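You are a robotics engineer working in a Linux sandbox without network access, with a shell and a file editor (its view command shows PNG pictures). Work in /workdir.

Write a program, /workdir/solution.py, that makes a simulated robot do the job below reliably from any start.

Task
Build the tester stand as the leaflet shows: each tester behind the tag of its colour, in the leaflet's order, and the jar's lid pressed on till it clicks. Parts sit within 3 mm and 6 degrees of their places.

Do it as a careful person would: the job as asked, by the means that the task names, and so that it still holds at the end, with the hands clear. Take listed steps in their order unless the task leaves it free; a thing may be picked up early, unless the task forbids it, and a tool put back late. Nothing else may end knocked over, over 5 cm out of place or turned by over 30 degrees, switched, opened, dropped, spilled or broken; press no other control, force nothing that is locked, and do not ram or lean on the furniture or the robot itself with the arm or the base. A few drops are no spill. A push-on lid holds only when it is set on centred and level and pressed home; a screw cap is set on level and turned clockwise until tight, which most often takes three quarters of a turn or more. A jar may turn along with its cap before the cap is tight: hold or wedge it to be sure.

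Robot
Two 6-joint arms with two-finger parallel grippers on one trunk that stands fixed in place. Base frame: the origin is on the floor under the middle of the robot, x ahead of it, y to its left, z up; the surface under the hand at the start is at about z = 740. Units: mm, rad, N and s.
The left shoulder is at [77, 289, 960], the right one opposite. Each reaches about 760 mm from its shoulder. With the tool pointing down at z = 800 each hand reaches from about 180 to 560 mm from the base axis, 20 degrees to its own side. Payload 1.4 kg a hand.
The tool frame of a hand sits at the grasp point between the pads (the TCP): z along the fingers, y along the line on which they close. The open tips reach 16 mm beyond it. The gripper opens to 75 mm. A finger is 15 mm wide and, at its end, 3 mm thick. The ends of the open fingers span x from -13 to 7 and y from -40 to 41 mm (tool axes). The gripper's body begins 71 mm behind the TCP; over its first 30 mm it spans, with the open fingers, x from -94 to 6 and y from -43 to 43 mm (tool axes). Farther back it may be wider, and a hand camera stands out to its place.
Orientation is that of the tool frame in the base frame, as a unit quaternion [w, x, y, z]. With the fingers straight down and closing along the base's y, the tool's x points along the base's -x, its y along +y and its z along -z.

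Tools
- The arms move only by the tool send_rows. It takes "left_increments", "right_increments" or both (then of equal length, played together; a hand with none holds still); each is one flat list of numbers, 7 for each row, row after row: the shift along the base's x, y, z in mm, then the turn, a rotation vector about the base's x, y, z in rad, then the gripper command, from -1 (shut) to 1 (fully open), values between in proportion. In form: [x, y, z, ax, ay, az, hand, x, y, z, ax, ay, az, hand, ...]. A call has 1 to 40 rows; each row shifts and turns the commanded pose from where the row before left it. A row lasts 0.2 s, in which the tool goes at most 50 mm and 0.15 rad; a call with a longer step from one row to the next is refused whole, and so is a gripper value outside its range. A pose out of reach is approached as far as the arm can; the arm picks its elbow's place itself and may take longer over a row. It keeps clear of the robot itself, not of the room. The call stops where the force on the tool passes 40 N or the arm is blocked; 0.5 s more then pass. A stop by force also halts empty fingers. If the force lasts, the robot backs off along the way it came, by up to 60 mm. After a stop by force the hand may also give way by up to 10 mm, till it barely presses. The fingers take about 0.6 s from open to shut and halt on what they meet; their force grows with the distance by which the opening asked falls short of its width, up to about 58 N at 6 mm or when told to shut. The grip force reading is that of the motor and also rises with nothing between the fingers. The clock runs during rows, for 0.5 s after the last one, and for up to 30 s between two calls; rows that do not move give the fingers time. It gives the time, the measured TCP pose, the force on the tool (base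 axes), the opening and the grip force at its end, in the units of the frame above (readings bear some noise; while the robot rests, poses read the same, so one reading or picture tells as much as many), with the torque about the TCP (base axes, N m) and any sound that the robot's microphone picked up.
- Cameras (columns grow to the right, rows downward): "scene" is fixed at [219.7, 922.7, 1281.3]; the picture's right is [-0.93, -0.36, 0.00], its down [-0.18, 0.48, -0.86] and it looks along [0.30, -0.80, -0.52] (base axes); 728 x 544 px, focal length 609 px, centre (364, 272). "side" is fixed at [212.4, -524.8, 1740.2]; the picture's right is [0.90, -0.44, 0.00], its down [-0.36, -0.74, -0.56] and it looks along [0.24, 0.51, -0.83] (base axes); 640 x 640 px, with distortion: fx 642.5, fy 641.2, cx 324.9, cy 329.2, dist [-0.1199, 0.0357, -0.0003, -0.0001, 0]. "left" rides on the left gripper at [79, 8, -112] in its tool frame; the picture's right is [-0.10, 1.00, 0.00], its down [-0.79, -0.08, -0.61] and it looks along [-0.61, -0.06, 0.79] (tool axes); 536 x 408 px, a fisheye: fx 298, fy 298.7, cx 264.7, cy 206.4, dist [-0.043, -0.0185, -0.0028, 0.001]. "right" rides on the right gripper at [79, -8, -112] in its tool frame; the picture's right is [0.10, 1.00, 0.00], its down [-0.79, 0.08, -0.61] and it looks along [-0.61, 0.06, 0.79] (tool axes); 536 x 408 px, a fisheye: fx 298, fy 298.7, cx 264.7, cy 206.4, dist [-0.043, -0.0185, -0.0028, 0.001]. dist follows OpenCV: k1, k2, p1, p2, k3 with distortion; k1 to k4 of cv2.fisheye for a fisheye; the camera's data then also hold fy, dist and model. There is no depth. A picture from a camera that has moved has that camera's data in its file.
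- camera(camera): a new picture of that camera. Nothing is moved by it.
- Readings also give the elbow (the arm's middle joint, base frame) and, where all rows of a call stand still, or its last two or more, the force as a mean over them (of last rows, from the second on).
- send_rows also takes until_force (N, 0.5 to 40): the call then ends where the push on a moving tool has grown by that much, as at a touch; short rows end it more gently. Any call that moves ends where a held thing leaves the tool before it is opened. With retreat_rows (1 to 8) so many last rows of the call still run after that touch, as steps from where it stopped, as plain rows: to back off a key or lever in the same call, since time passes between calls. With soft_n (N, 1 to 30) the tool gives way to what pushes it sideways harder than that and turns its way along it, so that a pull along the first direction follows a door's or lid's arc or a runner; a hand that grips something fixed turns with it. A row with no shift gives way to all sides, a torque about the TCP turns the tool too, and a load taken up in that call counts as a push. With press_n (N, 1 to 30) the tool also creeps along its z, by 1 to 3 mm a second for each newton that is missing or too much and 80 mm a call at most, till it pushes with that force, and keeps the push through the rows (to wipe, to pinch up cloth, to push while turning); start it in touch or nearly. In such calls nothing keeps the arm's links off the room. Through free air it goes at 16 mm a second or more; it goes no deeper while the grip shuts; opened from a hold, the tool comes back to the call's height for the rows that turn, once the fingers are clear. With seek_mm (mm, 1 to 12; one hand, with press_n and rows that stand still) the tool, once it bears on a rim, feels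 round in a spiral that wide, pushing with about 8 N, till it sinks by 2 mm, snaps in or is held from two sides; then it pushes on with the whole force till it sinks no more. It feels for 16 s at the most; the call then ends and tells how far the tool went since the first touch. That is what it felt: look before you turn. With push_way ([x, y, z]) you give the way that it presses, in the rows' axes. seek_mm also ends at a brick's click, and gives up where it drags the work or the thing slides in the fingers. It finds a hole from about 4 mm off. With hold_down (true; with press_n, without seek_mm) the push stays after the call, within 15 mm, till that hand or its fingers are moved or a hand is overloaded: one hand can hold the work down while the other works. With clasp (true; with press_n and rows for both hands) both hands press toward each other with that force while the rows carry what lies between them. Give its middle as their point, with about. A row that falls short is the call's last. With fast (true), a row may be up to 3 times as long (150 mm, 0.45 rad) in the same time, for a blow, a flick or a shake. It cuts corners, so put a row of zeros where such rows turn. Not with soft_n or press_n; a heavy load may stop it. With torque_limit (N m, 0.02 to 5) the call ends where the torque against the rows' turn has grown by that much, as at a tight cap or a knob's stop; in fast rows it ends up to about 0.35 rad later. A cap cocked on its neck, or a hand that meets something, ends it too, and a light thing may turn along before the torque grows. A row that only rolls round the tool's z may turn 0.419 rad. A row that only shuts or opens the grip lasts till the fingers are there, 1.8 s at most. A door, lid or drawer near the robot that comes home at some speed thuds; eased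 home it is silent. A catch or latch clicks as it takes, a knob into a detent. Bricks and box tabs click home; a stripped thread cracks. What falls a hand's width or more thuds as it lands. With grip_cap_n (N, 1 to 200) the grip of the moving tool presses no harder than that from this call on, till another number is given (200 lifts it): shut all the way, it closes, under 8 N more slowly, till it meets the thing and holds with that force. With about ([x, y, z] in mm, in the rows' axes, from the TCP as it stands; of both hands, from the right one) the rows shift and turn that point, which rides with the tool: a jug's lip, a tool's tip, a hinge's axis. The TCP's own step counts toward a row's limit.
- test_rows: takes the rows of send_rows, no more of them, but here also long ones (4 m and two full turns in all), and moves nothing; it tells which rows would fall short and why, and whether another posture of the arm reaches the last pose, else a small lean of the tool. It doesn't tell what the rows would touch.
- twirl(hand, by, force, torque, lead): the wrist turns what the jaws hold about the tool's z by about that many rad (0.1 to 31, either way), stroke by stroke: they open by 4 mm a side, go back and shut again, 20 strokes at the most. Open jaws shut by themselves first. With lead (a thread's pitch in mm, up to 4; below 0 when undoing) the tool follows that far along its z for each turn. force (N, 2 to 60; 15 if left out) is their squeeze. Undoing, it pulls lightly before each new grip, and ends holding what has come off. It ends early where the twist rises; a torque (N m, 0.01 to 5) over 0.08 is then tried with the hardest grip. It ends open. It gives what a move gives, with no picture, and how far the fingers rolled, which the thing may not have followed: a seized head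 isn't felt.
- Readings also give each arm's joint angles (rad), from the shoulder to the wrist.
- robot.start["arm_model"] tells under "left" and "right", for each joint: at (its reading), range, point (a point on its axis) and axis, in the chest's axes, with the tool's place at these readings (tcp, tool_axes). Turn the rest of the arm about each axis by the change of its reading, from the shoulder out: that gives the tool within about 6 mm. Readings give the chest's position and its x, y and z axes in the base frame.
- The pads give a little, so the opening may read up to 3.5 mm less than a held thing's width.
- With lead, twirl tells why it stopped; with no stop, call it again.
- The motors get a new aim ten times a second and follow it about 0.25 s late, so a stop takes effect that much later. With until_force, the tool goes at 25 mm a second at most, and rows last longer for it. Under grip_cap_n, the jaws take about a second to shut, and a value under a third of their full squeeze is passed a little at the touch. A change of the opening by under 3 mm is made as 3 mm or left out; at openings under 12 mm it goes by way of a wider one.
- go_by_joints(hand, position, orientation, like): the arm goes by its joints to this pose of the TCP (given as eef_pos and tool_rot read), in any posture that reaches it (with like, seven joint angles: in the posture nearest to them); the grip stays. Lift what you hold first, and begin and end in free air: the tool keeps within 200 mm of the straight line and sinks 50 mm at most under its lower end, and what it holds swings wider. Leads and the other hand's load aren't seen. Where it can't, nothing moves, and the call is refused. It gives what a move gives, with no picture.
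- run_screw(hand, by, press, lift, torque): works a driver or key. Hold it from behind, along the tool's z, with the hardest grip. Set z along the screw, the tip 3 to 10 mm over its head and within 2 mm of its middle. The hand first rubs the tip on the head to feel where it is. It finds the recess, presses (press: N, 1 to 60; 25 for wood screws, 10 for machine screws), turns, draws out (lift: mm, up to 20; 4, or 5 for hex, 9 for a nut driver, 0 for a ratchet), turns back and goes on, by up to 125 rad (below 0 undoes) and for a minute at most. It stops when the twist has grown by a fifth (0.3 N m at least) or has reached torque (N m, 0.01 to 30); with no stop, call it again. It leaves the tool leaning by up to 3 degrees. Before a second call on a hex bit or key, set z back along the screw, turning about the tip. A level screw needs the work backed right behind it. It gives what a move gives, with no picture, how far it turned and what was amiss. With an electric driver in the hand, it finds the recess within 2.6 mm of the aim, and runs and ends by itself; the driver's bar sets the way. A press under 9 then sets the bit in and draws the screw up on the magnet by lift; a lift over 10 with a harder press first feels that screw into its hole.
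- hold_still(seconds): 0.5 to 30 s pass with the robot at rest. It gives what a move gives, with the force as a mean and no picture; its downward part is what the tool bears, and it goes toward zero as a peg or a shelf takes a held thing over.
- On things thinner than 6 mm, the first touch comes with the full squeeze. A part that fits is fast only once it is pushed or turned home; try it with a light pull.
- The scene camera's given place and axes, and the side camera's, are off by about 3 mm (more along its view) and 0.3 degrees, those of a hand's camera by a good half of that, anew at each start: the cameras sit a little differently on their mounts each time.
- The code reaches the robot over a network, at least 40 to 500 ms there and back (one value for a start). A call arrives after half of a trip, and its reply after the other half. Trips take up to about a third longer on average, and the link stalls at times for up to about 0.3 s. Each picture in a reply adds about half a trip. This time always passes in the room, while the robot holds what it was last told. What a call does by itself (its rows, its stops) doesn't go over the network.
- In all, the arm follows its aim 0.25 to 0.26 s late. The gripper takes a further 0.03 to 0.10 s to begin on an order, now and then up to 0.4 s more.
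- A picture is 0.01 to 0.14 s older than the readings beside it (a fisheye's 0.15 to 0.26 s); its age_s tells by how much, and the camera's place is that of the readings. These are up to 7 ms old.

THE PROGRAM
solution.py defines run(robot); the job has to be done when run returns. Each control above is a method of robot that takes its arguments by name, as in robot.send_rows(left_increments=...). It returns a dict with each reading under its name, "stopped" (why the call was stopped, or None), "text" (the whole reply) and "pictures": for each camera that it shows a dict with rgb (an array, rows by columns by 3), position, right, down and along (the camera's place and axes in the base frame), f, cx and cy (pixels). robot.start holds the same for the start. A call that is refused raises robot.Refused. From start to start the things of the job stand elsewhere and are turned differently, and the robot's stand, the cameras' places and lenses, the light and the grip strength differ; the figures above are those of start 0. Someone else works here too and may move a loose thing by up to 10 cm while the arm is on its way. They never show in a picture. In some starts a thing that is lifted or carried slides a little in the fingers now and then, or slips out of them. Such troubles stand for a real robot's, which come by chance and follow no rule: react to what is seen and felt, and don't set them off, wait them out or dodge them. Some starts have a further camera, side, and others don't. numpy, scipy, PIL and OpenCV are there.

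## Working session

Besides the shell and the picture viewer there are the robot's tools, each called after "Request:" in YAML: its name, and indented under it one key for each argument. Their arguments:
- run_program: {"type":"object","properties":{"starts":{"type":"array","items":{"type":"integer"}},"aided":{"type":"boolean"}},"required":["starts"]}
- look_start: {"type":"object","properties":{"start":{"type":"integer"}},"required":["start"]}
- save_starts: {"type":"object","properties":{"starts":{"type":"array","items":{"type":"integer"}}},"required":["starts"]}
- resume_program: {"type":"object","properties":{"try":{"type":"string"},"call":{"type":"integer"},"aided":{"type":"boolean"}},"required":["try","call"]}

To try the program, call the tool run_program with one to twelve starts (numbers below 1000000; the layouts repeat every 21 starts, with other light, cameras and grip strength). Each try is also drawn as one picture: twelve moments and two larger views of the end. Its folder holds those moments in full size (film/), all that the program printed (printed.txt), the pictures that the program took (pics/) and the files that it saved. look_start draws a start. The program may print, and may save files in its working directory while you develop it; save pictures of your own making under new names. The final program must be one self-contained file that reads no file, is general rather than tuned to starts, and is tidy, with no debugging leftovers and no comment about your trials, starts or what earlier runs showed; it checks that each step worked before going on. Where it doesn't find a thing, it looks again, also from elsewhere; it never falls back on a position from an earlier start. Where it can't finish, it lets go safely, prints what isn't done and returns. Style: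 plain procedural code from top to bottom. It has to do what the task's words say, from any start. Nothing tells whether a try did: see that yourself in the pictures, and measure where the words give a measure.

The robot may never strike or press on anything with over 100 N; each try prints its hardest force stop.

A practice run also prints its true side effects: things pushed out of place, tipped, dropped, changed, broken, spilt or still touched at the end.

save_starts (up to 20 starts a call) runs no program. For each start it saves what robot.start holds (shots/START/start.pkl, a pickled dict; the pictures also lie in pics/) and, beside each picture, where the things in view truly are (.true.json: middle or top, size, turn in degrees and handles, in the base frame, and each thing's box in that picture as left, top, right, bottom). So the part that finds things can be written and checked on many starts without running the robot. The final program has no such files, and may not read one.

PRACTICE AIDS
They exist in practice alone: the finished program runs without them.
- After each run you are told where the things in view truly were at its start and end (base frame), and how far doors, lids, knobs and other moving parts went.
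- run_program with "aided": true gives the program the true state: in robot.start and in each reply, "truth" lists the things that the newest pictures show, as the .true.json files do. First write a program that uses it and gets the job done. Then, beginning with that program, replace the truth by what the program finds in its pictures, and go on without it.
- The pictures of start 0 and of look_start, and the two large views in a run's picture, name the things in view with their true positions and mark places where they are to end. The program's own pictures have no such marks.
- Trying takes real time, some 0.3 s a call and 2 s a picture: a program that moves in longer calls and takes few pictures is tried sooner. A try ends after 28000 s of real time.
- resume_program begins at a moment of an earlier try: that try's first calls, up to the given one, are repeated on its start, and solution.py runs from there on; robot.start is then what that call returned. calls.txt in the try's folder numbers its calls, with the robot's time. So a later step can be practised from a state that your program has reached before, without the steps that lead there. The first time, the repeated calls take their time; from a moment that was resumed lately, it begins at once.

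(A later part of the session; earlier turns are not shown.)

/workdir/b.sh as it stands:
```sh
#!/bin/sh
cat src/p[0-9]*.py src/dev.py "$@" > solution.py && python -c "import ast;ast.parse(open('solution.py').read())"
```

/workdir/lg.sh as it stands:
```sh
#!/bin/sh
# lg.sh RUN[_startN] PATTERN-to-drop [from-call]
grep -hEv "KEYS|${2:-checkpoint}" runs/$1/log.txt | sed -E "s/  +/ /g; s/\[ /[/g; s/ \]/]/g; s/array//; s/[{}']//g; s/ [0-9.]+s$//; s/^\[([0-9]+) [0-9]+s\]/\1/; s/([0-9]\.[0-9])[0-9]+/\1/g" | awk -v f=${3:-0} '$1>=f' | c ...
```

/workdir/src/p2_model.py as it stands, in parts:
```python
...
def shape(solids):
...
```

```bash
cd /workdir && cat src/p4_arm.py src/p8_drag.py
```

```text
# --------------------------------------------------------------- clearance
# For this the arm is a cloud of balls: rows of x, y, z and radius.

def finger_balls():
    balls = []
    for z in (13.5, 9, 4, -2, -9, -17, -27, -38, -50):
        inner, outer, back = (np.interp(z, FINGER[:, 0], FINGER[:, k]) for k in (1, 2, 3))
        r = (outer - inner) / 2
        count = 2 + int((6.5 - back - 2 * r) / max(5, 1.5 * r))
        balls += [(x, inner + r, z, r) for x in np.linspace(back + r, 6.5 - r, count)]
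    return np.array(balls + [(x, 14, -62, 11) for x in range(-84, 0, 16)])


FINGER_BALLS = finger_balls()
BODY_BALLS = np.array([(x, y, -78, 16) for x in (-79, -55, -32, -9) for y in (-29, -10, 10, 29)]
                      + [(-45, 0, z, 40) for z in (-112, -140, -170)])
CAMERA_BALLS = np.array([(x, 8, -135 + x / 7, 7) for x in range(0, 75, 12)] + [(87, 8, -119, 17)])
FURNITURE = [(shape([box((-300, 184), span(500), (849, 922), 'dark'),
                     box((-300, 110), span(500), (700, 855), 'dark'),
                     *(cylinder(77, y, (900, 1060), 55, 'dark') for y in span(289))]), np.eye(4)),
             (shape([box((0, 200), span(330), (0, 330), 'paper')]), shift(LEAFLET, 120, TABLE) @ turn(y=28))]
WHOLE_TABLE = shape([box((300, 900), span(700), (TABLE, 915), 'table')]), np.eye(4)
SURROUNDINGS = shape([box(span(140), span(140), (-300, 0), 'table')])


def held(hand):
    return next((name for name in things() if NODES[name]['parent'] == hand), None)


def holder_of(name):
    return next((hand for hand in HANDS if held(hand) == name), None)


def hand_balls(hand, T, opening, load=None):
    finger, mirror = FINGER_BALLS + [0, opening / 2, 0, 0], np.array([1, -1, 1, 1])
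    balls = [finger, finger * mirror, BODY_BALLS, CAMERA_BALLS * (1 if hand == 'left' else mirror)]
    if load:
        balls.append(np.insert(apply(NODES[load]['T'], NODES[load]['shape']['skin']), 3, 1.0, axis=1))
    balls = np.vstack(balls)
    return np.c_[apply(T, balls[:, :3]), balls[:, 3]]


def arm_balls(hand, q, opening=None, load=True):
    T, _, points = chain(hand, q)
    links = np.vstack([np.linspace(points[1], points[2], 6)[4], np.linspace(points[2], points[3], 7), points[4]])
    return np.vstack([hand_balls(hand, T, opening or ARM[hand]['opening'], load and held(hand)),
                      np.insert(links, 3, 46.0, axis=1)])


def skin_of(name):
    return apply(where(name), NODES[name]['shape']['skin'])


def on_table(*but):
    return [(NODES[name]['shape'], where(name)) for name in things()
            if name not in but and lineage(name)[-1] not in HANDS]


def unknown():
    """The spaces in which lost things may be."""
    return [WHOLE_TABLE if name in ('plinth', *STOCK) else
            (SURROUNDINGS, shift(*where(name)[:2, 3], skin_of(name)[:, 2].max()))
            for name, node in NODES.items() if node['lost'] and (node['seen'] or name in ('plinth', *STOCK))]


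def obstacles(*but):
    return FURNITURE + on_table(*but) + unknown()


def gap(balls, items, most=50.0):
    """The least room between the balls and the items or the table."""
    centres, radii = balls[:, :3], balls[:, 3]
    least = min(most, (centres[:, 2] - radii).min() - TABLE)
    for form, W in items:
        local = (centres - W[:3, 3]) @ W[:3, :3]
        near = norm(local - np.clip(local, form['low'], form['high'])) - radii < least
        for solid in form['solids'] if near.any() else []:
            least = min(least, (distance(solid, local[near]) - radii[near]).min())
    return least


def ball_gap(a, b):
    squares = (a[:, :3] ** 2).sum(1)[:, None] + (b[:, :3] ** 2).sum(1) - 2 * a[:, :3] @ b[:, :3].T
    return (np.sqrt(np.maximum(squares, 0)) - a[:, 3:] - b[:, 3]).min()


def other(hand):
    return HANDS[1 - HANDS.index(hand)]


def room_along(hand, path):
    items, rest = obstacles(), arm_balls(other(hand), joints(other(hand)))
    clouds = [arm_balls(hand, q) for q in path]
    return np.array([min(gap(balls, items, 30), ball_gap(balls, rest) - 15) for balls in clouds])


# ------------------------------------------------------------------ motion

STIFFNESS = np.array([80, 80, 80, 10, 10, 10]) * 1000.0
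WEIGHT = dict(side=0.9, step=0.9, board=0.6, tester=0.5, cup=0.8, jar=0.6)


class Trouble(Exception):
    """A step that did not work."""


def take_readings(reply):
    ROBOT['reply'] = reply
    if any(sound in str(reply.get('heard')) for sound in ('snap', 'click')):
        ROBOT['clicked'] = True
    for hand, arm in ARM.items():
        w, *v = reply[hand + '_tool_rot']
        arm['pose'] = pose(reply[hand + '_eef_pos'], rot(2 * np.arctan2(norm(v), w) * unit(v)))
        angles = np.array(reply[hand + '_joint angles'])[JOINTS]
        arm['read'] = solve(hand, mount_error(hand) @ arm['pose'], angles, arm['stops'])[0]
        arm['opening'] = reply[hand + '_opening']


def connect(robot):
    """Sets up the arms and the cameras from the first readings."""
    start = robot.start
    ROBOT.update(link=robot, fixed=[camera for camera in start['pictures'] if camera not in HANDS])
    chest = pose(start['chest position'], np.array(start['chest axes']).T)
    for hand in HANDS:
        model = start['arm_model'][hand]
        u, _, v = np.linalg.svd(np.array(model['tool_axes']).T)
        ARM[hand] = dict(
            chest=chest, tool=pose(model['tcp'], u @ v), base=apply(chest, model['point'][0]),
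            axis=unit(np.array(model['axis'])[JOINTS]), point=np.array(model['point'])[JOINTS],
            at=np.array(model['at'])[JOINTS], range=np.array(model['range'])[JOINTS].T,
            sag=np.zeros(6), lag=np.array([4.5, 15.5, 6, 7, 9, 6]) / 1000, grip=1.0)
        ARM[hand]['stops'] = ARM[hand]['range'] + [[-0.2], [0.2]]
        put('mount ' + hand, None, chest, spread(12, 12, 12, 0.01, 0.01, 0.01))
        put(hand, None, np.zeros(6), np.diag(np.radians([1.2, 0.7, 0.7, 3, 3, 3]) ** 2))
    take_readings(start)
    for hand, arm in ARM.items():
        arm.update(command=arm['pose'], looked=arm['read'])
        constrain((twist(shift(*-arm['pose'][:3, 3])) @ leverage(hand))[:3], np.zeros(3), [6, 6, 6])
    for camera, pic in start['pictures'].items():
        if camera in HANDS:
            ARM[camera]['bracket'] = inv(ARM[camera]['pose']) @ camera_pose(pic)
            put('camera ' + camera, camera, ARM[camera]['bracket'], spread(2, 2, 2, 0.25, 0.25, 0.25))
            fit(dict(pic, node='camera ' + camera), [camera + ' +', camera + ' -'])
        else:
            put('camera ' + camera, None, camera_pose(pic), spread(3, 3, 5, 0.35, 0.35, 0.35))


def check_hold(hand):
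    """Notes when what the hand held has slipped out."""
    arm, name = ARM[hand], held(hand)
    if name and arm['opening'] < 0.8 * arm['hold'] - 0.5:
        hang(name, None)
        NODES[name]['lost'] = True
        raise Trouble(f'the {name} slipped out of the fingers')


def last_aim(reply, aims):
    """The pose that a hand is left commanded to after rows that led through these aims."""
    short = re.search(r'row (\d+): .*?short by ([\d.]+) mm and ([\d.]+) rad', reply['text'])
    if not short:
        return aims[-1]
    end, before = aims[int(short[1])], aims[int(short[1]) - 1]
    missed = float(short[2]) + 3 * np.degrees(float(short[3]))
    return blend(end, before, min(1, missed / (np.dot(apart(end, before), (1, 3)) + 1e-6)))


def send(hand, commands, grips=None, **options):
    """Plays joint commands, one to a row. Returns whether all of them ran."""
    arm, rows, aims = ARM[hand], [], [ARM[hand]['command']]
    low, high = arm['range'] + [[0.02, 0.02, 0.4, 0.02, 0.02, 0.02], [-0.02] * 6]
    for q, fingers in zip(commands, grips or itertools.repeat(arm['grip'])):
        A, B = aims[-1], inv(mount_error(hand)) @ chain(hand, np.clip(q, low, high))[0]
        step = np.r_[B[:3, 3] - A[:3, 3], rotvec(B[:3, :3] @ A[:3, :3].T)]
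        count = 1 + int(max(norm(step[:3]) / 49, norm(step[3:]) / 0.148))
        rows += [[*(step / count).tolist(), float(fingers)]] * count
        aims += [blend(A, B, (k + 1) / count) for k in range(count)]
    arm['aim'] = commands[-1]
    for first in range(0, len(rows), 40):
        reply = ROBOT['link'].send_rows(**{hand + '_increments': sum(rows[first:first + 40], [])}, **options)
        take_readings(reply)
        arm['command'] = arm['pose'] if reply['stopped'] else last_aim(reply, aims[first:first + 41])
        arm['grip'] = rows[first:first + 40][-1][-1]
        check_hold(hand)
        if reply['stopped'] or 'short' in reply['text']:
            return False
    return True


def spring(hand, q, force, point=None):
    """The command's offset that makes the tool push with a force at a point."""
    return jacobian(hand, q, point)[1][:3].T @ force / STIFFNESS


def bearing_load(hand, q):
    name = held(hand)
    if not name:
        return 0.0
    middle = apply(chain(hand, q)[0] @ NODES[name]['T'], middle_of(name))
    return spring(hand, q, WEIGHT.get(name.split()[0], 0.0) * UP, middle)


def drive(hand, path, offsets=None):
    """Follows true joint angles. In free air (no offsets) it learns the joints' lag."""
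    arm, commands = ARM[hand], []
    way, mark = np.zeros(6), joints(hand)
    for k, q in enumerate(path):
        moves = abs(q - mark) > 0.0012
        way, mark = np.where(moves, np.sign(q - mark), way), np.where(moves, q, mark)
        commands.append(q - NODES[hand]['T'] + arm['sag'] + arm['lag'] * way + bearing_load(hand, q)
                        + (0 if offsets is None else offsets[k]))
    done = send(hand, commands)
    if done and offsets is None:
        short = np.clip(path[-1] - joints(hand), -0.02, 0.02) * abs(way)
        arm['sag'] = np.clip(arm['sag'] + 0.3 * short, -0.03, 0.03)
        arm['lag'] = np.clip(arm['lag'] + 0.06 * short * way, 0.002, 0.03)
    return done


def eased(count):
    return (1 - np.cos(np.pi * np.arange(1, count + 1) / count)) / 2


def joint_path(hand, poses):
    path = [joints(hand)]
    for T in poses:
        path.append(solve(hand, T, path[-1])[0])
    return path[1:]


def glide(hand, goal, step=12.0):
    """Moves the tool along a straight line."""
    start = where(hand)
    mm, degrees = apart(start, goal)
    count = 1 + int(max(mm / step, degrees / 4))
    return drive(hand, joint_path(hand, [blend(start, goal, f) for f in eased(count)]))


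def settle(hand, goal, within=1.0, tries=3):
    """Closes in on a goal and returns whether it came near. A hand that is held up learns nothing."""
    arm, goal = ARM[hand], nearest(hand, goal)
    learned = dict(sag=arm['sag'], lag=arm['lag'])
    for _ in range(tries):
        mm, degrees = apart(where(hand), goal)
        if mm < within and degrees < 0.7 * within:
            break
        glide(hand, goal)
    near = apart(where(hand), goal)[0] < within + 4.5
    if not near:
        arm.update(learned)
    return near


def joint_leg(hand, a, b, speed=1.0):
    ends = [chain(hand, a + f * (b - a))[0] for f in (0, 0.5, 1)]
    mm, degrees = np.add(apart(*ends[:2]), apart(*ends[1:]))
    return [a + f * (b - a) for f in eased(2 + int(max(mm / 28, degrees / 5) / speed))]


def raised(hand, q, height, draw):
    """The posture q lifted to a height, and drawn in by draw or as far as that needs."""
    T = chain(hand, q)[0]
    inward = unit((ARM[hand]['base'] - T[:3, 3]) * [1, 1, 0])
    for back in draw + np.array([0, 20, 50, 100]):
        lifted, miss = solve(hand, pose(max(0, height - T[2, 3]) * UP + back * inward) @ T, q)
        if miss < 1 and slack(hand, lifted) > 0:
            break
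    return lifted


def route(hand, goal):
    """The best way to a pose over whatever is between, and the room (mm) that it has to spare."""
    start, (end, miss) = joints(hand), solve(hand, goal)
    if miss > 45:
        return -100.0, []
    ends = np.array([where(hand)[:3, 3], goal[:3, 3]])
    routes = []
    for rise, draw in itertools.product((0, 40, 80, 130, 180, 240, 300), (0, 120, -80)):
        stops = [start, *(raised(hand, q, ends[:, 2].min() + rise, draw) for q in (start, end)), end]
        legs = [(a, b) for a, b in zip(stops, stops[1:]) if abs(a - b).max() > 0.003] or [(start, end)]
        path = [start] + [q for a, b in legs for q in joint_leg(hand, a, b)]
        room, at = room_along(hand, path), np.array([chain(hand, q)[0][:3, 3] for q in path])
        needed = np.minimum(28, (room[[0, -1]] - 4 + 0.15 * norm(at[:, None] - ends)).min(1))
        routes.append(((room - needed).min(), path[1:]))
        if routes[-1][0] >= 0:
            break
    return max(routes, key=lambda option: option[0])


def park(hand):
    goal = shift(330, 420 if hand == 'left' else -420, 1000) @ pointing(0, 0)
    if apart(where(hand), goal)[0] > 60:
        travel(hand, goal, False)


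def travel(hand, goal, right_of_way=True):
    spare, path = route(hand, goal)
    if spare < -12 and right_of_way and not held(other(hand)):
        park(other(hand))
        spare, path = route(hand, goal)
    log('tight route', hand, round(spare, 1)) if spare < 0 else 0
    if spare < -16:
        raise Trouble(f'the {hand} hand has no free way')
    if not drive(hand, path) and apart(where(hand), goal)[0] > 40:
        raise Trouble(f'the {hand} hand was stopped on its way')


def set_fingers(hand, opening, **options):
    """Takes the strain off the arm, then moves the fingers."""
    arm = ARM[hand]
    rest = arm['read'] + arm['sag']
    fingers = min(1.0, opening / 37.5 - 1)
    send(hand, [rest] * 3, [arm['grip'], fingers, fingers], **options)


# ----------------------------------------------- bringing the plinth in reach
# The plinth is too heavy to lift. A hand pinches the wall beside a slot and
# slides it; value iteration over x, y and yaw chooses the strokes.

GRID_LOW, GRID_STEP, GRID_SIZE = np.array([245, -130, -180.0]), np.array([15, 15, 10.0]), (27, 32, 36)
HANDLES = [np.array([x, y, 26.5]) for x in (-107.1, 107.1) for y in (-18, 76)]
STAGES = (25, 50, 75, 100, 125, 150)
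FRICTION = dict(force=15.5, radius=135.0)


def cell(states):
    index = np.round((states - GRID_LOW) / GRID_STEP).astype(int)
    return np.ravel_multi_index(index.T, GRID_SIZE, ('clip', 'clip', 'wrap'))


def turned(states, x, y):
    """The points at x and y on plinths that stand at x, y and yaw."""
    c, s = np.cos(np.radians(states[:, 2])), np.sin(np.radians(states[:, 2]))
    return states[:, :2] + np.c_[c * x - s * y, s * x + c * y]


def crowding(states):
    """What it costs for the plinth to come near other things or the table's edge."""
    field = room_map('plinth', TABLE)
    room = np.full(len(states), 60.0)
    for f, side in itertools.product(np.linspace(-1, 1, 15), (-1, 1)):
        for x, y in ((115 * f, 95 * side), (115 * side, 95 * f)):
            room = np.minimum(room, map_values(field, turned(states, x, y)))
    return (np.maximum(48 - room, 0) / 26) ** 3


def misplacement(states):
    """What it costs for the plinth to be off the spot between the trays where both hands reach it."""
    y = np.clip(np.mean([where(tray)[1, 3] for tray in STOCK]) - 10, 30, 145)
    off = np.c_[states[:, :2] - (412 - y / 9, y), wrap(states[:, 2] + 45)]
    return ((off / (15, 35, 11)) ** 4).sum(1)


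def plinth_state():
    return np.array([[*where('plinth')[:2, 3], yaw_of(where('plinth'))]])


def can_pinch(states, handle):
    """A rough test of reach, for each hand and each way round."""
    at, answers = turned(states, *handle[:2]), []
    for hand, flip in itertools.product(HANDS, (90, -90)):
        out, heading = at - ARM[hand]['base'][:2], np.radians(states[:, 2] + flip)
        way = np.c_[np.cos(heading), np.sin(heading)]
        ahead = (way * unit(out)).sum(1)
        wrist = np.where(ahead > 0.3, -50, 45)[:, None] * way
        answers.append((ahead > -0.25) & (abs(norm(out + wrist) - 355) < 150)
                       & (at[:, 0] + np.minimum(wrist, -85 * way)[:, 0] > 225))
    return np.array(answers)


def slide(handle, way, length):
    """The plinth's motion, in its own frame, when a handle is drawn along a line.

    Gives x, y and yaw for every 5 mm, and the force that this takes.
    """
    state, course, forces = np.zeros((1, 3)), [], []
    for _ in range(length // 5):
        lever = (turned(state, -handle[1], handle[0]) - state[:, :2])[0] / FRICTION['radius']
        move = np.linalg.solve(np.eye(2) + np.outer(lever, lever), way)
        state = state + 5 * np.r_[move, np.degrees(lever @ move / FRICTION['radius'])]
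        course.append(state[0])
        forces.append(FRICTION['force'] * move / np.sqrt(move @ way))
    return np.array(course), np.array(forces)


STROKES = [(k, np.array([np.cos(a), np.sin(a)]), length) for k in range(len(HANDLES))
           for a in np.radians(range(0, 360, 20)) for length in STAGES]


def stroke_ends(states):
    """For each stroke, its handle and the states in which it ends."""
    for k, way, length in STROKES:
        if length == STAGES[0]:
            course = slide(HANDLES[k], way, STAGES[-1])[0]
        x, y, yaw = course[length // 5 - 1]
        yield k, length, np.c_[turned(states, x, y), states[:, 2] + yaw]


def stroke_table(states, crowd, reach):
    """For each stroke from each state: its cost and the cell in which it ends."""
    costs, ends = [], []
    for k, length, end in stroke_ends(states):
        if length == STAGES[0]:
            cost, able = np.ones(len(states)), reach[k][:, cell(states)]
        end = cell(end)
        cost, able = cost + 0.08 + 0.4 * crowd[end], able & reach[k][:, end]
        costs.append(np.where(able.any(0), cost, 1e6).astype(np.float32))
        ends.append(end.astype(np.int32))
    return np.array(costs), np.array(ends)


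def plan_strokes():
    """The strokes that are worth making from where the plinth stands, best first."""
    grid = GRID_LOW + GRID_STEP * np.indices(GRID_SIZE).reshape(3, -1).T
    crowd, reach = crowding(grid), [can_pinch(grid, handle) for handle in HANDLES]
    costs, ends = stroke_table(grid, crowd, reach)
    value = (misplacement(grid) + crowd).astype(np.float32)
    for _ in range(14):
        onward = (costs + value[ends]).min(0)
        value = np.minimum(value, onward)
    costs, ends = stroke_table(plinth_state(), crowd, reach)
    states = np.vstack([plinth_state()] + [end for _, _, end in stroke_ends(plinth_state())])
    staying = misplacement(states) + crowding(states)
    total = costs[:, 0] + np.minimum(onward[ends[:, 0]], staying[1:])
    worth = min(staying[0] - 0.5, total.min() + 10)
    return [STROKES[k] for k in np.argsort(total) if total[k] < worth]


def stroke_poses(handle, way, length):
    """The plinth's poses along a stroke, and the forces on it."""
    W, (course, forces) = where('plinth'), slide(handle, way, length)
    return [W] + [W @ shift(x, y) @ turn(z=yaw) for x, y, yaw in course], forces @ W[:3, :2].T


def choose_pinch(handle, poses, force):
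    """The best hand and grasp for a stroke. The command runs ahead of the hand, and it too needs room."""
    options, items = [], obstacles('plinth')
    for hand, heading, tilt in itertools.product(HANDS, (90, -90), (0, 15, 30, 40)):
        grasp = pose(handle) @ pointing(heading, tilt)
        worst = min(merit(hand, W @ grasp, 21, items) for W in poses[::5])
        if worst > 1:
            q = solve(hand, poses[-1] @ grasp)[0]
            balls = arm_balls(hand, q + spring(hand, q, force), 16)
            worst = min(worst, 5 + gap(balls[balls[:, 2] > TABLE + 60], FURNITURE))
        options.append((worst - tilt / 30, worst, hand, grasp))
    return max(options, key=lambda option: option[0])[1:]


def drag(hand, grasp, poses, forces):
    grip(hand, 'plinth', grasp, 21, 16)
    squeeze(hand)
    moved = where(hand) @ inv(poses[0] @ grasp)
    path = joint_path(hand, [moved @ W @ grasp for W in poses[:1] * 3 + poses[2::2] + poses[-1:] * 3])
    forces = [0.4 * forces[0], 0.8 * forces[0], forces[0], *forces[1::2], 0.8 * forces[-1], 0.4 * forces[-1], 0 * UP]
    hang('plinth', hand)
    drive(hand, path, [spring(hand, q, force) for q, force in zip(path, forces)])
    set_fingers(hand, 0)
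    W = where('plinth')
    put('plinth', None, shift(*W[:2, 3], TABLE) @ turn(z=yaw_of(W)), on_surface(8, 5))
    let_go(hand, 21)
    expect(hand, 'plinth')
    start, goal, end = ((W @ grasp)[:3, 3] for W in (poses[0], poses[-1], where('plinth')))
    FRICTION['force'] = np.clip(FRICTION['force'] + 0.1 * (goal - end) @ unit(goal - start), 11, 22)
    log('friction', FRICTION['force'])


def stroke():
    """Makes the best stroke that a hand can reach; returns whether there was one."""
    for k, way, length in plan_strokes():
        poses, forces = stroke_poses(HANDLES[k], way, length)
        worst, hand, grasp = choose_pinch(HANDLES[k], poses, forces[-1])
        if worst > 1:
            log('STROKE', hand, k, length, six(poses[0])[[0, 1, 5]], six(poses[-1])[[0, 1, 5]])
            park(other(hand))
            drag(hand, grasp, poses, forces)
            return True
    return False


def bring_plinth():
    for _ in range(20):
        try:
            find_lost('plinth')
            if not stroke():
                break
        except Trouble as why:
            log('TROUBLE', why)
            print(f'Trying again, as {why}.')
    find_lost('plinth')
    if misplacement(plinth_state())[0] > 100:
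        raise Trouble('the plinth could not be brought within reach')
```

```bash
cd /workdir && for s in 44 50 51; do echo == $s; cat runs/037_start$s/printed.txt | cut -c1-140 | uniq -c | head -20; wc -l runs/037_start$s/calls.txt; ls runs/037_start$s; ls runs/037_start$s/pics | wc -l; done; cat src/dev.py | head -120
```

```text
== 44
      1 Trying again, as the fingers missed the plinth.
      1 Trying again, as the fingers missed the step 1.
      9 Trying again, as the step 1 lies out of reach.
      1 Stopped, as the step 1 could not be put in its place. Not done: step 1, step 2, board, tag red, tag orange, tag yellow, tag green, tag blue,
222 runs/037_start44/calls.txt
calls.txt
film
film.png
pics
printed.txt
solution.py
146
== 50
      1 Trying again, as the fingers missed the plinth.
     10 Trying again, as the fingers missed the step 2.
      1 Stopped, as the step 2 could not be put in its place. Not done: step 2, board, tag red, tag orange, tag yellow, tag green, tag blue, tag pur
345 runs/037_start50/calls.txt
calls.txt
film
film.png
pics
printed.txt
solution.py
192
== 51
     10 Trying again, as the tester red does not go in.
      1 Stopped, as the tester red could not be put in its place. Not done: tester red, tester orange, tester yellow, tester green, tester blue, tes
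789 runs/037_start51/calls.txt
calls.txt
film
film.png
pics
printed.txt
solution.py
564


# ---------------------------------------------------------------- dev only
import pickle,time,os,json
np.set_printoptions(precision=2,suppress=True,linewidth=200)
DEV=dict(calls=0,pics=0,t0=time.time())
class Link:
    def __init__(s,robot): s.r=robot;s.start=robot.start;s.Refused=robot.Refused
    def __getattr__(s,k):
        def f(**kw):
            DEV['calls']+=1;r=getattr(s.r,k)(**kw)
            if 'truth' in r:DEV['truth']=r['truth']
            if k!='camera' and (r.get('stopped') or 'short' in r['text']):log('!!',r['stopped'],[l for l in r['text'].split('\n') if 'short' in l])
            if k!='camera':[log('KEY',x,r[x]) for x in r if not any(w in x for w in('left','right','chest')) and x not in('t','stopped','text','pictures','truth','stops so far')]
            if k=='camera' and 'heard' in r:log('SOUND',r['heard'])
            return r
        return f
def log(*a):
    with open('log.txt','a') as f:print('[%d %ds]'%(DEV['calls'],time.time()-DEV['t0']),*a,file=f)
def overlay(pic,names=None,k=1.5):
    it=scenery();s=edge_samples(pic,names or things(),it);d,q=find_edges(pic,s,2)
    im=cv2.resize(pic['rgb'][...,::-1],None,fx=k,fy=k,interpolation=cv2.INTER_CUBIC);im=np.clip(im*1.2,0,255).astype(np.uint8)
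    for u,dd,qq in zip(s['pixel'],d,q):
        cv2.circle(im,tuple(np.round(((u+.5)*k-.5)*16).astype(int)),10,(0,255,0) if qq>0 and abs(dd)<1 else (0,0,255),-1,cv2.LINE_AA,4)
    return np.ascontiguousarray(im[::-1,::-1]) if pic.get('model')=='fisheye' else im
def state():
    return dict(nodes={n:{k:v for k,v in d.items() if k!='shape'} for n,d in NODES.items()},cov=BELIEF['cov'],arm=ARM,robot={k:v for k,v in ROBOT.items() if k not in('link','reply')},calls=DEV['calls'])
def load_state(st):
    NODES.clear();ARM.clear()
    for n,d in st['nodes'].items():NODES[n]=dict({'socket':d['parent'] is not None and n.split()[0] not in('step','cup','jar','lid'),**d},shape=SHAPES.get(n if n in SHAPES else n.split()[0]))
    BELIEF['cov']=st['cov'];[put('mount '+h,None,st['arm'][h]['chest'],spread(.1,.1,.1,.01,.01,.01)) for h in HANDS if 'mount '+h not in NODES];ARM.update(st['arm']);[a.setdefault('bracket',a.get('mount')) for a in ARM.values()];ROBOT.update(st['robot']);DEV['calls']=st['calls']
def checkpoint(tag):
    pickle.dump(state(),open('ck_%s.pkl'%tag.replace(' ','_'),'wb'));log('== checkpoint',tag,'call',DEV['calls'])
_look=look
def look(camera,*wanted,**kw):
    before=pickle.dumps(state());t=time.process_time();pic=_look(camera,*wanted,**kw)
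    pickle.dump(dict(before=pickle.loads(before),after=state(),pic={k:v for k,v in pic.items() if isinstance(k,str)},wanted=wanted,truth=DEV.get('truth')),open('look_%04d.pkl'%DEV['calls'],'wb'))
    log('look',camera,{str(k):round(float(v),2) for k,v in pic['share'].items()},'%.1fs'%(time.process_time()-t))
    return pic
def six(T): return np.r_[T[:3,3],np.degrees(rotvec(T[:3,:3]))]
def from_truth(tr):
    P=lambda t:shift(*t['centre'][:2],t['foot_top_z'][0])@turn(z=t['yaw'])
    g=lambda n:[P(t) for t in tr if n in t['name']]
    declare_things()
    for n,T in (('plinth',g('plinth')[0]),('left tray',g('name board')[0]@shift(z=-8)),('right tray',g('red tester')[0]@shift(z=-8))):
        put(n,None,T,on_surface(1,1));NODES[n]['lost']=False
    for n,T in zip(('step 1','step 2'),sorted(g('wooden'),key=lambda T:T[0,3])):
        par='left tray' if T[2,3]>743 else None;put(n,par,inv(where(par))@T,on_surface(1,1));NODES[n]['lost']=False
def true_error(name):
    tr=DEV.get('truth') or [];P=lambda t:shift(*t['centre'][:2],t['foot_top_z'][0])@turn(z=t['yaw'])
    pl=[P(t) for t in tr if 'plinth' in t['name']]
    if not pl:return None
    c=[(norm(np.array(t['centre'])[:2]-where(name)[:2,3])+abs(t['foot_top_z'][0]-where(name)[2,3]),k) for k,t in enumerate(tr) if all(w in t['name'] or w.isdigit() for w in name.split())]
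    if not c:return None
    t=tr[min(c)[1]];return six(inv(pl[0]@inv(where('plinth'))@ideal_seat(name))@P(t))[[0,1,2,5]],t['tilt']
_send=send
def send(hand,commands,grips=None,**kw):
    a=ARM[hand];q0=a['read'].copy();r=_send(hand,commands,grips,**kw)
    with open('sends.pkl','ab') as f:pickle.dump(dict(call=DEV['calls'],hand=hand,q0=q0,cmd=np.array(commands),q1=a['read'].copy(),held=held(hand),by=sys._getframe(2).f_code.co_name,force=ROBOT['reply'][hand+'_contact_force']),f)
    return r
import sys
def resume(robot,path):
    ROBOT['link']=Link(robot);load_state(pickle.load(open('/workdir/runs/'+path,'rb')));ROBOT['reply']=robot.start
def report():
    tr=DEV['start truth'] or [];P=lambda t:shift(*t['centre'][:2],t['foot_top_z'][0])@turn(z=t['yaw'])
    o=[]
    for n,key,T in (('plinth','plinth',np.eye(4)),('left tray','name board',shift(z=8)),('right tray','red tester',shift(z=8)),('step 1','wooden',np.eye(4)),('step 2','wooden',np.eye(4))):
        c=[apart(where(n)@T,P(t)) for t in tr if key in t['name']]
        o.append(n[:2]+(' %d/%d'%min(c) if c and not NODES[n]['lost'] else ' --'))
    for n in ('cup','jar','lid'):o.append('%s %s %s'%(n,(NODES[n]['parent'] or 'T')[0],'--' if NODES[n]['lost'] else NODES[n]['T'][:2,3].round().astype(int).tolist()))
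    log('FOUND',' | '.join(o))
_build,_survey,_bring,_run=build,survey,bring_plinth,run
def build(hand,name):_build(hand,name);checkpoint(name)
def survey():_survey();report();checkpoint('found')
def bring_plinth():_bring();checkpoint('dragged')
def run(robot):
    DEV['start truth']=robot.start.get('truth')
    try:_run(Link(robot));log('END')
    except Exception:
        import traceback;log('CRASH',traceback.format_exc());print('crash')
def go_on(robot,path,first):
    resume(robot,path);names=list(BASES)
    try:
        for name,hand,_,_ in build_order()[names.index(first):]:build(hand,name)
        inspect();print('built')
    except Trouble as e:log('GAVE UP',e);print('gave up',e)
    withdraw()
DROP={}
_aim=aim
def aim(hand,name):
    if DROP.get(name):
        k=DROP[name].pop(0);path=route(hand,tool_for(name,entry_pose(name,ENTRY[kind_of(name)][3]+18)))[1][:k]
        drive(hand,path);hang(name,None);NODES[name]['lost']=True;g=ARM[hand]['grip']=min(1,(ARM[hand]['hold']+14)/37.5-1)
        send(hand,[ARM[hand]['aim']]*3,[g,g,g]);checkpoint(name+' dropped');raise Trouble('DROPPED '+name)
    return _aim(hand,name)
def true_pose(name):
    c=[t for t in DEV.get('truth') or [] if all(w in t['name'] or w.isdigit() for w in name.split())];m=apply(where(name),middle_of(name))
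    if not c:return None
    t=min(c,key=lambda t:norm(t['centre']-m));return (m-t['centre']).round(1),t['tilt'],t['yaw']
_find=find
def find(name):
    s=NODES[name]['seen'];_find(name)
    if s:log('REFOUND',name,not NODES[name]['lost'],apply(where(name),middle_of(name)).round(),np.degrees(np.arccos(where(name)[2,2])).round(),yaw_of(where(name)).round(),true_pose(name));checkpoint(name+' refound')
def trial(robot,path,drops,names=None):
    resume(robot,path);DROP.update(drops)
    for name,hand,_,_ in build_order():
        if name in (names or drops):
            try:build(hand,name);print('built',name)
            except Trouble as e:
                log('GAVE UP',e);print('gave up',name,e);NODES[name]['seen']=False
                if held('left') or held('right') or name in FRAME:break
            except Exception:
                import traceback;log('CRASH',traceback.format_exc());print('crash');break
```

```bash
cd /workdir && cat tools/t45.py; ls runs/037_start50/pics | tail -12; ls runs/037_start51/pics | tail -12; ls runs/037_start44/pics | tail -40 | tr '\n' ' '; tail -22 runs/037_start50/calls.txt | cut -c1-160
```

```text
exec(open('/workdir/tools/vl.py').read().split("if __name__")[0])
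ims=[]
for call in sys.argv[2:]:
    d=getlook(sys.argv[1],call);pic=d['pic'];im=pic['rgb'][...,::-1]
    if pic.get('model')=='fisheye':im=im[::-1,::-1]
    ims.append(cv2.resize(np.ascontiguousarray(im),(int(im.shape[1]*480/im.shape[0]),480)))
cv2.imwrite('/workdir/viz/v.png',np.hstack(ims))
365_left.json
365_left.png
370_left.json
370_left.png
375_left.json
375_left.png
378_left.json
378_left.png
379_left.json
379_left.png
383_left.json
383_left.png
819_right.json
819_right.png
820_right.json
820_right.png
822_right.json
822_right.png
823_left.json
823_left.png
834_right.json
834_right.png
835_right.json
835_right.png
204_left.json 204_left.png 206_left.json 206_left.png 209_left.json 209_left.png 215_left.json 215_left.png 222_left.json 222_left.png 225_left.json 225_left.png 227_left.json 227_left.png 230_left.json 230_left.png 232_left.json 232_left.png 235_left.json 235_left.png 237_left.json 237_left.png 240_left.json 240_left.png 242_left.json 242_left.png 245_left.json 245_left.png 247_left.json 247_left.png 250_left.json 250_left.png 252_left.json 252_left.png 255_left.json 255_left.png 257_left.json 257_left.png 260_left.json 260_left.png 324 694.0 s send_rows
325 695.1 s send_rows
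326 696.2 s send_rows
327 698.0 s send_rows
328 698.3 s camera
329 705.2 s send_rows
330 706.9 s send_rows
331 709.1 s send_rows
332 710.7 s send_rows
333 711.0 s camera
334 714.0 s send_rows
335 714.4 s camera
336 714.9 s camera
337 717.4 s send_rows
338 718.5 s send_rows
339 720.1 s send_rows
340 720.5 s camera
341 727.5 s send_rows
342 729.2 s send_rows
343 731.4 s send_rows
344 736.4 s send_rows
345 740.6 s send_rows
```

```bash
cd /workdir && cat > tools/rp.py <<'E'
import sys,cv2,numpy as np,glob,os
# rp.py RUN nums... : raw pictures of a run's pics folder
ims=[];H=int(os.environ.get('S',400))
for n in sys.argv[2:]:
    f=sorted(glob.glob('/workdir/runs/%s/pics/%03d_*.png'%(sys.argv[1],int(n))))[0] if n.isdigit() else '/workdir/runs/%s/%s'%(sys.argv[1],n)
    im=cv2.imread(f)
    if 'left' in f or 'right' in f:im=im[::-1,::-1]
    ims.append(cv2.resize(np.ascontiguousarray(im),(int(im.shape[1]*H/im.shape[0]),H)))
rows=[np.hstack(ims[i:i+3]) for i in range(0,len(ims),3)];W=max(r.shape[1] for r in rows)
cv2.imwrite('/workdir/viz/v.png',np.vstack([np.pad(r,((0,0),(0,W-r.shape[1]),(0,0))) for r in rows]))
E
python tools/rp.py 037_start50 375 379 383; cp viz/v.png viz/a.png;  python tools/rp.py 037_start51 820 822 823; cp viz/v.png viz/b.png; ls runs/037_start44/pics/*.png | xargs -n1 basename | tr '\n' ' '; ls runs/037_start44/film
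```

```text
000_left.png 000_right.png 000_scene.png 000_side.png 001_scene.png 002_scene.png 003_scene.png 006_right.png 007_scene.png 009_right.png 012_right.png 015_right.png 018_left.png 019_scene.png 020_scene.png 025_left.png 028_left.png 041_left.png 044_left.png 046_left.png 059_left.png 061_left.png 074_left.png 077_left.png 079_left.png 091_left.png 094_left.png 096_left.png 110_left.png 112_left.png 114_left.png 126_left.png 128_left.png 132_left.png 137_left.png 144_left.png 145_right.png 148_left.png 149_right.png 159_right.png 160_left.png 162_left.png 165_left.png 171_left.png 176_left.png 178_right.png 180_left.png 181_right.png 189_left.png 190_right.png 192_left.png 193_right.png 203_right.png 204_left.png 206_left.png 209_left.png 215_left.png 222_left.png 225_left.png 227_left.png 230_left.png 232_left.png 235_left.png 237_left.png 240_left.png 242_left.png 245_left.png 247_left.png 250_left.png 252_left.png 255_left.png 257_left.png 260_left.png 00_0s.png
01_14s.png
02_43s.png
03_83s.png
04_111s.png
05_140s.png
06_191s.png
07_240s.png
08_299s.png
09_369s.png
10_590s.png
11_730s.png
```

View /workdir/viz/a.png

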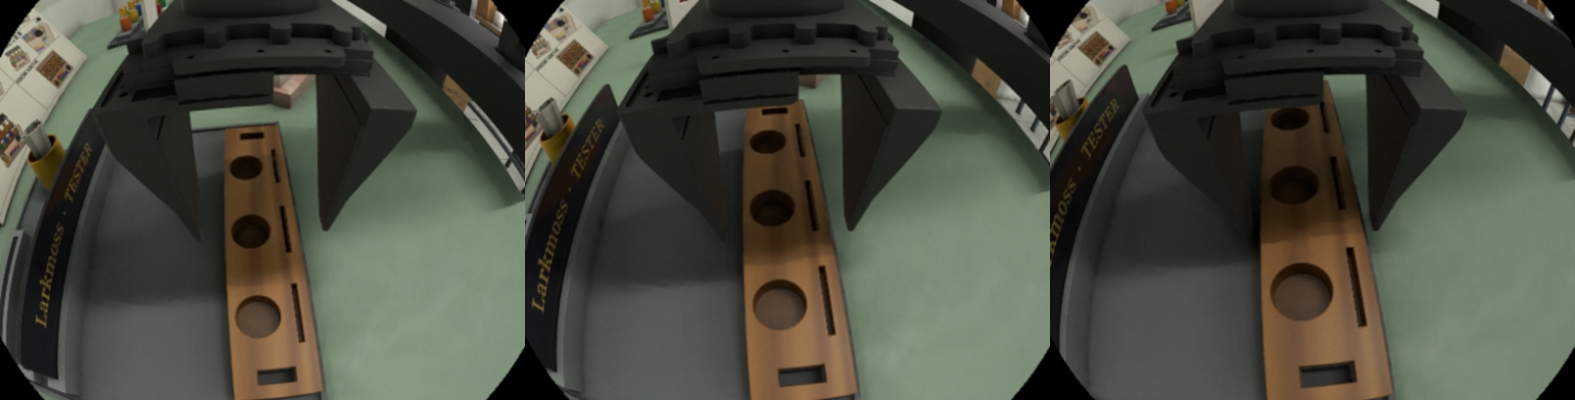

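View /workdir/viz/b.png

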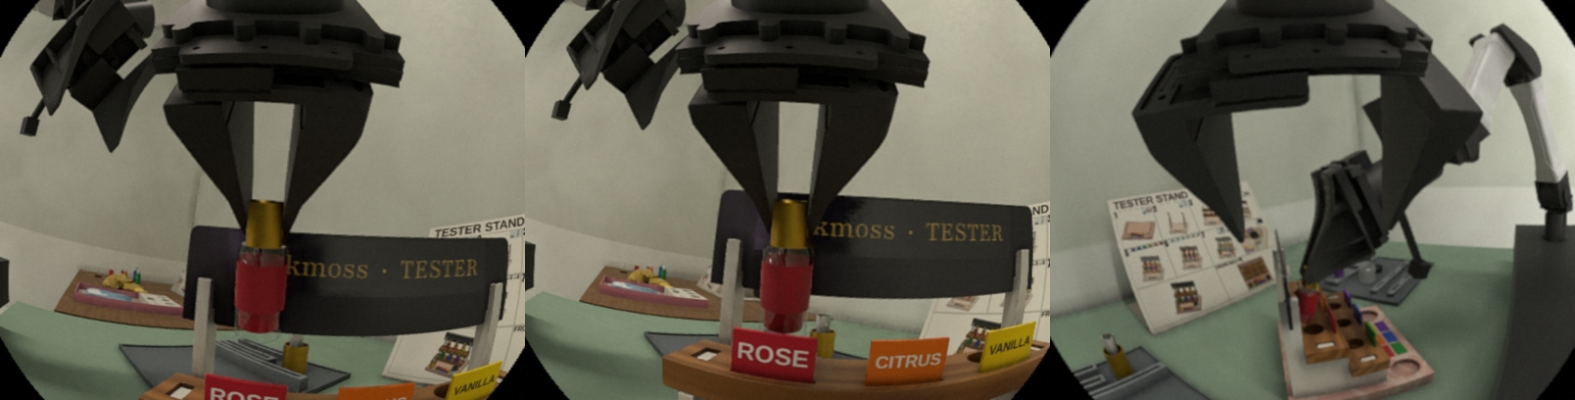

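```bash
cd /workdir && ./b.sh
```

```text
(no output)
```

Request:
run_program:
  starts: [44,50,51]
  aided: true

```text
start 44: the program ran to its end; ended at 717 s after 217 calls; force stops 0; side effects: none; picture: runs/038_start44/film.png
truly, at the start (base frame, mm): pink stone plinth middle [520.0, 186.0, 750.0], turned 179.0 degrees; stepped side middle [601.0, 568.0, 825.0], turned 7.0 degrees; stepped side middle [643.0, 573.0, 825.0], turned 7.0 degrees; wooden step middle [426.0, 491.0, 754.0], turned -83.0 degrees; wooden step middle [501.0, 500.0, 754.0], turned -83.0 degrees; name board middle [563.0, 508.0, 778.0], turned -83.0 degrees; red scent tag middle [480.0, -58.0, 763.0], turned -92.0 degrees; red tester middle [592.0, -131.0, 784.0], turned -92.0 degrees; orange scent tag middle [476.0, -198.0, 763.0], turned -92.0 degrees; orange tester middle [654.0, -63.0, 784.0], turned -92.0 degrees; yellow scent tag middle [440.0, -56.0, 763.0], turned -92.0 degrees; yellow tester middle [652.0, -133.0, 784.0], turned -92.0 degrees; green scent tag middle [478.0, -128.0, 763.0], turned -92.0 degrees; green tester middle [590.0, -201.0, 784.0], turned -92.0 degrees; blue scent tag middle [436.0, -196.0, 763.0], turned -92.0 degrees; blue tester middle [650.0, -202.0, 784.0], turned -92.0 degrees
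truly, at the end (base frame, mm): pink stone plinth middle [383.0, 184.0, 750.0], turned -53.0 degrees; stepped side middle [463.0, 126.0, 825.0], turned -53.0 degrees; stepped side middle [348.0, 277.0, 825.0], turned -52.0 degrees; wooden step middle [426.0, 491.0, 754.0], turned -83.0 degrees; wooden step middle [526.0, 518.0, 754.0], turned -84.0 degrees; name board middle [564.0, 508.0, 778.0], turned -83.0 degrees; red scent tag middle [480.0, -58.0, 763.0], turned -92.0 degrees; red tester middle [592.0, -131.0, 784.0], turned -92.0 degrees; orange scent tag middle [476.0, -198.0, 763.0], turned -92.0 degrees; orange tester middle [654.0, -63.0, 784.0], turned -92.0 degrees; yellow scent tag middle [440.0, -56.0, 763.0], turned -92.0 degrees; yellow tester middle [652.0, -133.0, 784.0], turned -92.0 degrees; green scent tag middle [478.0, -128.0, 763.0], turned -92.0 degrees; green tester middle [590.0, -201.0, 784.0], turned -92.0 degrees; blue scent tag middle [436.0, -196.0, 763.0], turned -92.0 degrees; blue tester middle [650.0, -202.0, 784.0], turned -92.0 degrees
Trying again, as the fingers missed the plinth.
Trying again, as the fingers missed the step 1.
Trying again, as the step 1 lies out of reach.
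Trying again, as the step 1 lies out of reach.
Trying again, as the step 1 lies out of reach.
Trying again, as the step 1 lies out of reach.
Trying again, as the step 1 lies out of reach.
Trying again, as the step 1 lies out of reach.
Trying again, as the step 1 lies out of reach.
Trying again, as the step 1 lies out of reach.
Trying again, as the step 1 lies out of reach.
Stopped, as the step 1 could not be put in its place. Not done: step 1, step 2, board, tag red, tag orange, tag yellow, tag green, tag blue, tag purple, tester red, tester orange, tester yellow, tester green, tester blue, tester purple, cup, jar, lid, last check.

start 50: the program ran to its end; ended at 1632 s after 788 calls; force stops 0; side effects: none; picture: runs/038_start50/film.png
truly, at the start (base frame, mm): pink stone plinth middle [536.0, 120.0, 750.0], turned 100.0 degrees; stepped side middle [617.0, 469.0, 825.0], turned -4.0 degrees; stepped side middle [660.0, 466.0, 825.0], turned -4.0 degrees; wooden step middle [430.0, 427.0, 754.0], turned -94.0 degrees; wooden step middle [506.0, 422.0, 754.0], turned -94.0 degrees; name board middle [568.0, 417.0, 778.0], turned -94.0 degrees; red scent tag middle [476.0, -118.0, 763.0], turned -91.0 degrees; red tester middle [589.0, -190.0, 784.0], turned -91.0 degrees; orange scent tag middle [474.0, -257.0, 763.0], turned -91.0 degrees; orange tester middle [650.0, -121.0, 784.0], turned -91.0 degrees; yellow scent tag middle [436.0, -117.0, 763.0], turned -91.0 degrees; yellow tester middle [649.0, -191.0, 784.0], turned -91.0 degrees; green scent tag middle [475.0, -188.0, 763.0], turned -91.0 degrees; green tester middle [588.0, -259.0, 784.0], turned -91.0 degrees; blue scent tag middle [434.0, -257.0, 763.0], turned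 -91.0 degrees; blue tester middle [648.0, -261.0, 784.0], turned -91.0 degrees
truly, at the end (base frame, mm): pink stone plinth middle [398.0, 123.0, 750.0], turned -38.0 degrees; stepped side middle [490.0, 87.0, 825.0], turned -38.0 degrees; stepped side middle [340.0, 203.0, 825.0], turned -38.0 degrees; wooden step middle [424.0, 157.0, 832.0], turned -38.0 degrees; wooden step middle [393.0, 117.0, 798.0], turned -38.0 degrees; name board middle [446.0, 185.0, 905.0], turned -38.0 degrees; red scent tag middle [369.0, 180.0, 846.0], turned -38.0 degrees; red tester middle [383.0, 198.0, 864.0], turned -45.0 degrees; orange scent tag middle [414.0, 144.0, 846.0], turned -38.0 degrees; orange tester middle [429.0, 163.0, 864.0], turned -56.0 degrees; yellow scent tag middle [460.0, 109.0, 846.0], turned -38.0 degrees; yellow tester middle [475.0, 127.0, 864.0], turned -55.0 degrees; green scent tag middle [337.0, 141.0, 812.0], turned -38.0 degrees; green tester middle [351.0, 158.0, 830.0], turned -38.0 degrees; blue scent tag middle [383.0, 105.0, 812.0], turned -38.0 degrees; blue tester middle [397.0, 123.0, 830.0], turned -44.0 degrees
The tester stand is built.

start 51: the program ran to its end; ended at 1093 s after 661 calls; force stops 0; side effects: none; picture: runs/038_start51/film.png
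truly, at the start (base frame, mm): pink stone plinth middle [527.0, 28.0, 750.0], turned -41.0 degrees; stepped side middle [583.0, 449.0, 825.0], turned 9.0 degrees; stepped side middle [625.0, 456.0, 825.0], turned 9.0 degrees; wooden step middle [410.0, 367.0, 754.0], turned -81.0 degrees; wooden step middle [485.0, 378.0, 754.0], turned -81.0 degrees; name board middle [547.0, 388.0, 778.0], turned -81.0 degrees; red scent tag middle [465.0, -205.0, 763.0], turned -90.0 degrees; red tester middle [579.0, -275.0, 784.0], turned -90.0 degrees; orange scent tag middle [465.0, -345.0, 763.0], turned -90.0 degrees; orange tester middle [639.0, -205.0, 784.0], turned -90.0 degrees; yellow scent tag middle [425.0, -205.0, 763.0], turned -90.0 degrees; yellow tester middle [639.0, -275.0, 784.0], turned -90.0 degrees; green scent tag middle [465.0, -275.0, 763.0], turned -90.0 degrees; green tester middle [579.0, -345.0, 784.0], turned -90.0 degrees; blue scent tag middle [425.0, -345.0, 763.0], turned -90.0 degrees; blue tester middle [639.0, -345.0, 784.0], turned -90.0 degrees
truly, at the end (base frame, mm): pink stone plinth middle [416.0, 42.0, 750.0], turned -37.0 degrees; stepped side middle [509.0, 7.0, 825.0], turned -37.0 degrees; stepped side middle [356.0, 121.0, 825.0], turned -37.0 degrees; wooden step middle [441.0, 77.0, 832.0], turned -37.0 degrees; wooden step middle [411.0, 36.0, 798.0], turned -36.0 degrees; name board middle [463.0, 105.0, 905.0], turned -37.0 degrees; red scent tag middle [386.0, 99.0, 846.0], turned -37.0 degrees; red tester middle [400.0, 117.0, 864.0], turned -43.0 degrees; orange scent tag middle [432.0, 64.0, 846.0], turned -37.0 degrees; orange tester middle [446.0, 83.0, 864.0], turned -54.0 degrees; yellow scent tag middle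 [478.0, 29.0, 846.0], turned -37.0 degrees; yellow tester middle [492.0, 48.0, 864.0], turned -42.0 degrees; green scent tag middle [356.0, 58.0, 812.0], turned -37.0 degrees; green tester middle [369.0, 76.0, 830.0], turned -34.0 degrees; blue scent tag middle [402.0, 24.0, 812.0], turned -37.0 degrees; blue tester middle [416.0, 42.0, 830.0], turned -34.0 degrees
The tester stand is built.
```

```bash
cd /workdir && ./lg.sh 038_start44 "checkpoint|watch" 150 | head -50; python tools/rp.py 037_start44 209 215 222
```

```text
151 look left left tray: 0.9, side 2: 0.9
152 shut [-2.3 1.3 -1.1 -0.0 -0.2 0.4] 19.6
156 look left right tray: 0.9, plinth: 1.0, side 2: 0.9
156 inhand [-0.3 -0.4 0.6 -0.1 0.1 0.1]
157 look right plinth: 0.9, right tray: 0.6, left tray: 0.9, side 2: 0.9
157 inhand [-0.3 0.0 0.0 0. 0.1 0.1]
159 look left plinth: 0.9, right tray: 0.9, left tray: 0.6, side 2: 0.9
159 inhand [0.0 0.0 -0.0 -0. -0.0 0.]
160 look right plinth: 0.8, right tray: 0.6, left tray: 0.9, side 2: 0.8
160 aimed [-0.3 0.4 -0.6 0.0 0.1 0.2]
161 pressed [-1.0 -0.1 -0.3 0.0 0.2 0.1] -0.3
163 relaxed [-0.2 -0.6 0.3 -0.1 0.1 0.0]
166 look right plinth: 0.8, right tray: 0.6, left tray: 0.9, side 2: 0.9
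167 look left plinth: 0.9, right tray: 0.9, left tray: 0.8, side 2: 0.9
167 DONE side 2 [0.1 0.1 -0.0 0.0 -0.0 0.1] lean -0.0 (([-0.3, 0.0, 0. , 1.]), 0)
167 ease 2.5
167 PICK left step 1 [0. 0. 19.] 15.0 48 0.0
169 look left left tray: 0.8, plinth: 0.9, step 1: 0.7
169 guess step 1 [525. 515. 753.] 0.0 -84.0 1.0 318 484
169 guess step 1 [526. 507. 753.] 6.0 96.0 0.6 325 493
172 look left left tray: 0.9, plinth: 0.9, step 1: 1.0
172 guess step 1 [525. 516. 754.] 0.0 -84.0 1.0 377 492
172 guess step 1 [525. 513. 753.] 1.0 96.0 0.5 377 483
177 look left left tray: 0.9, step 1: 1.0
179 shut [-7.1 -12.2 -14.6 2.4 -0.7 -1.0] 62.6
181 TROUBLE the fingers missed the step 1
181 ease -53.7
181 rescue -53.7
181 TROUBLE the step 1 lies out of reach
184 look left left tray: 0.8
184 guess step 1 [525. 516. 754.] 0.0 -84.0 0.9 449 451
184 guess step 1 [524. 516. 754.] 180.0 -84.0 0.9 290 293
184 guess step 1 [524. 516. 754.] 180.0 96.0 0.9 288 291
184 guess step 1 [525. 516. 754.] 0.0 -84.0 0.9 449 451
184 guess step 1 [524. 516. 754.] 180.0 96.0 0.9 288 291
184 guess step 1 [524. 516. 755.] 0.0 96.0 0.6 446 448
184 guess step 1 [525. 516. 754.] 0.0 -84.0 0.9 449 451
184 guess step 1 [524. 516. 754.] 180.0 96.0 0.9 289 291
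184 guess step 1 [523. 480. 769.] 161.0 -86.0 0.6 303 312
184 guess step 1 [528. 489. 753.] 178.0 -85.0 0.5 257 259
184 guess step 1 [524. 516. 754.] 180.0 -84.0 0.9 290 293
184 guess step 1 [521. 541. 755.] 179.0 -84.0 0.5 292 296
184 guess step 1 [527. 484. 756.] 154.0 97.0 0.6 225 228
184 guess step 1 [530. 457. 756.] 1.0 -84.0 0.5 458 482
184 guess step 1 [523. 515. 760.] 115.0 92.0 0.0 239 245
184 guess step 1 [525. 516. 754.] 0.0 -84.0 0.9 449 451
184 guess step 1 [522. 456. 776.] 21.0 97.0 0.4 478 497
184 guess step 1 [516. 515. 771.] 113.0 -84.0 0.7 301 305
184 guess step 1 [521. 544. 755.] 179.0 96.0 0.5 273 278
184 guess step 1 [518. 572. 755.] 1.0 -84.0 0.5 411 415
```

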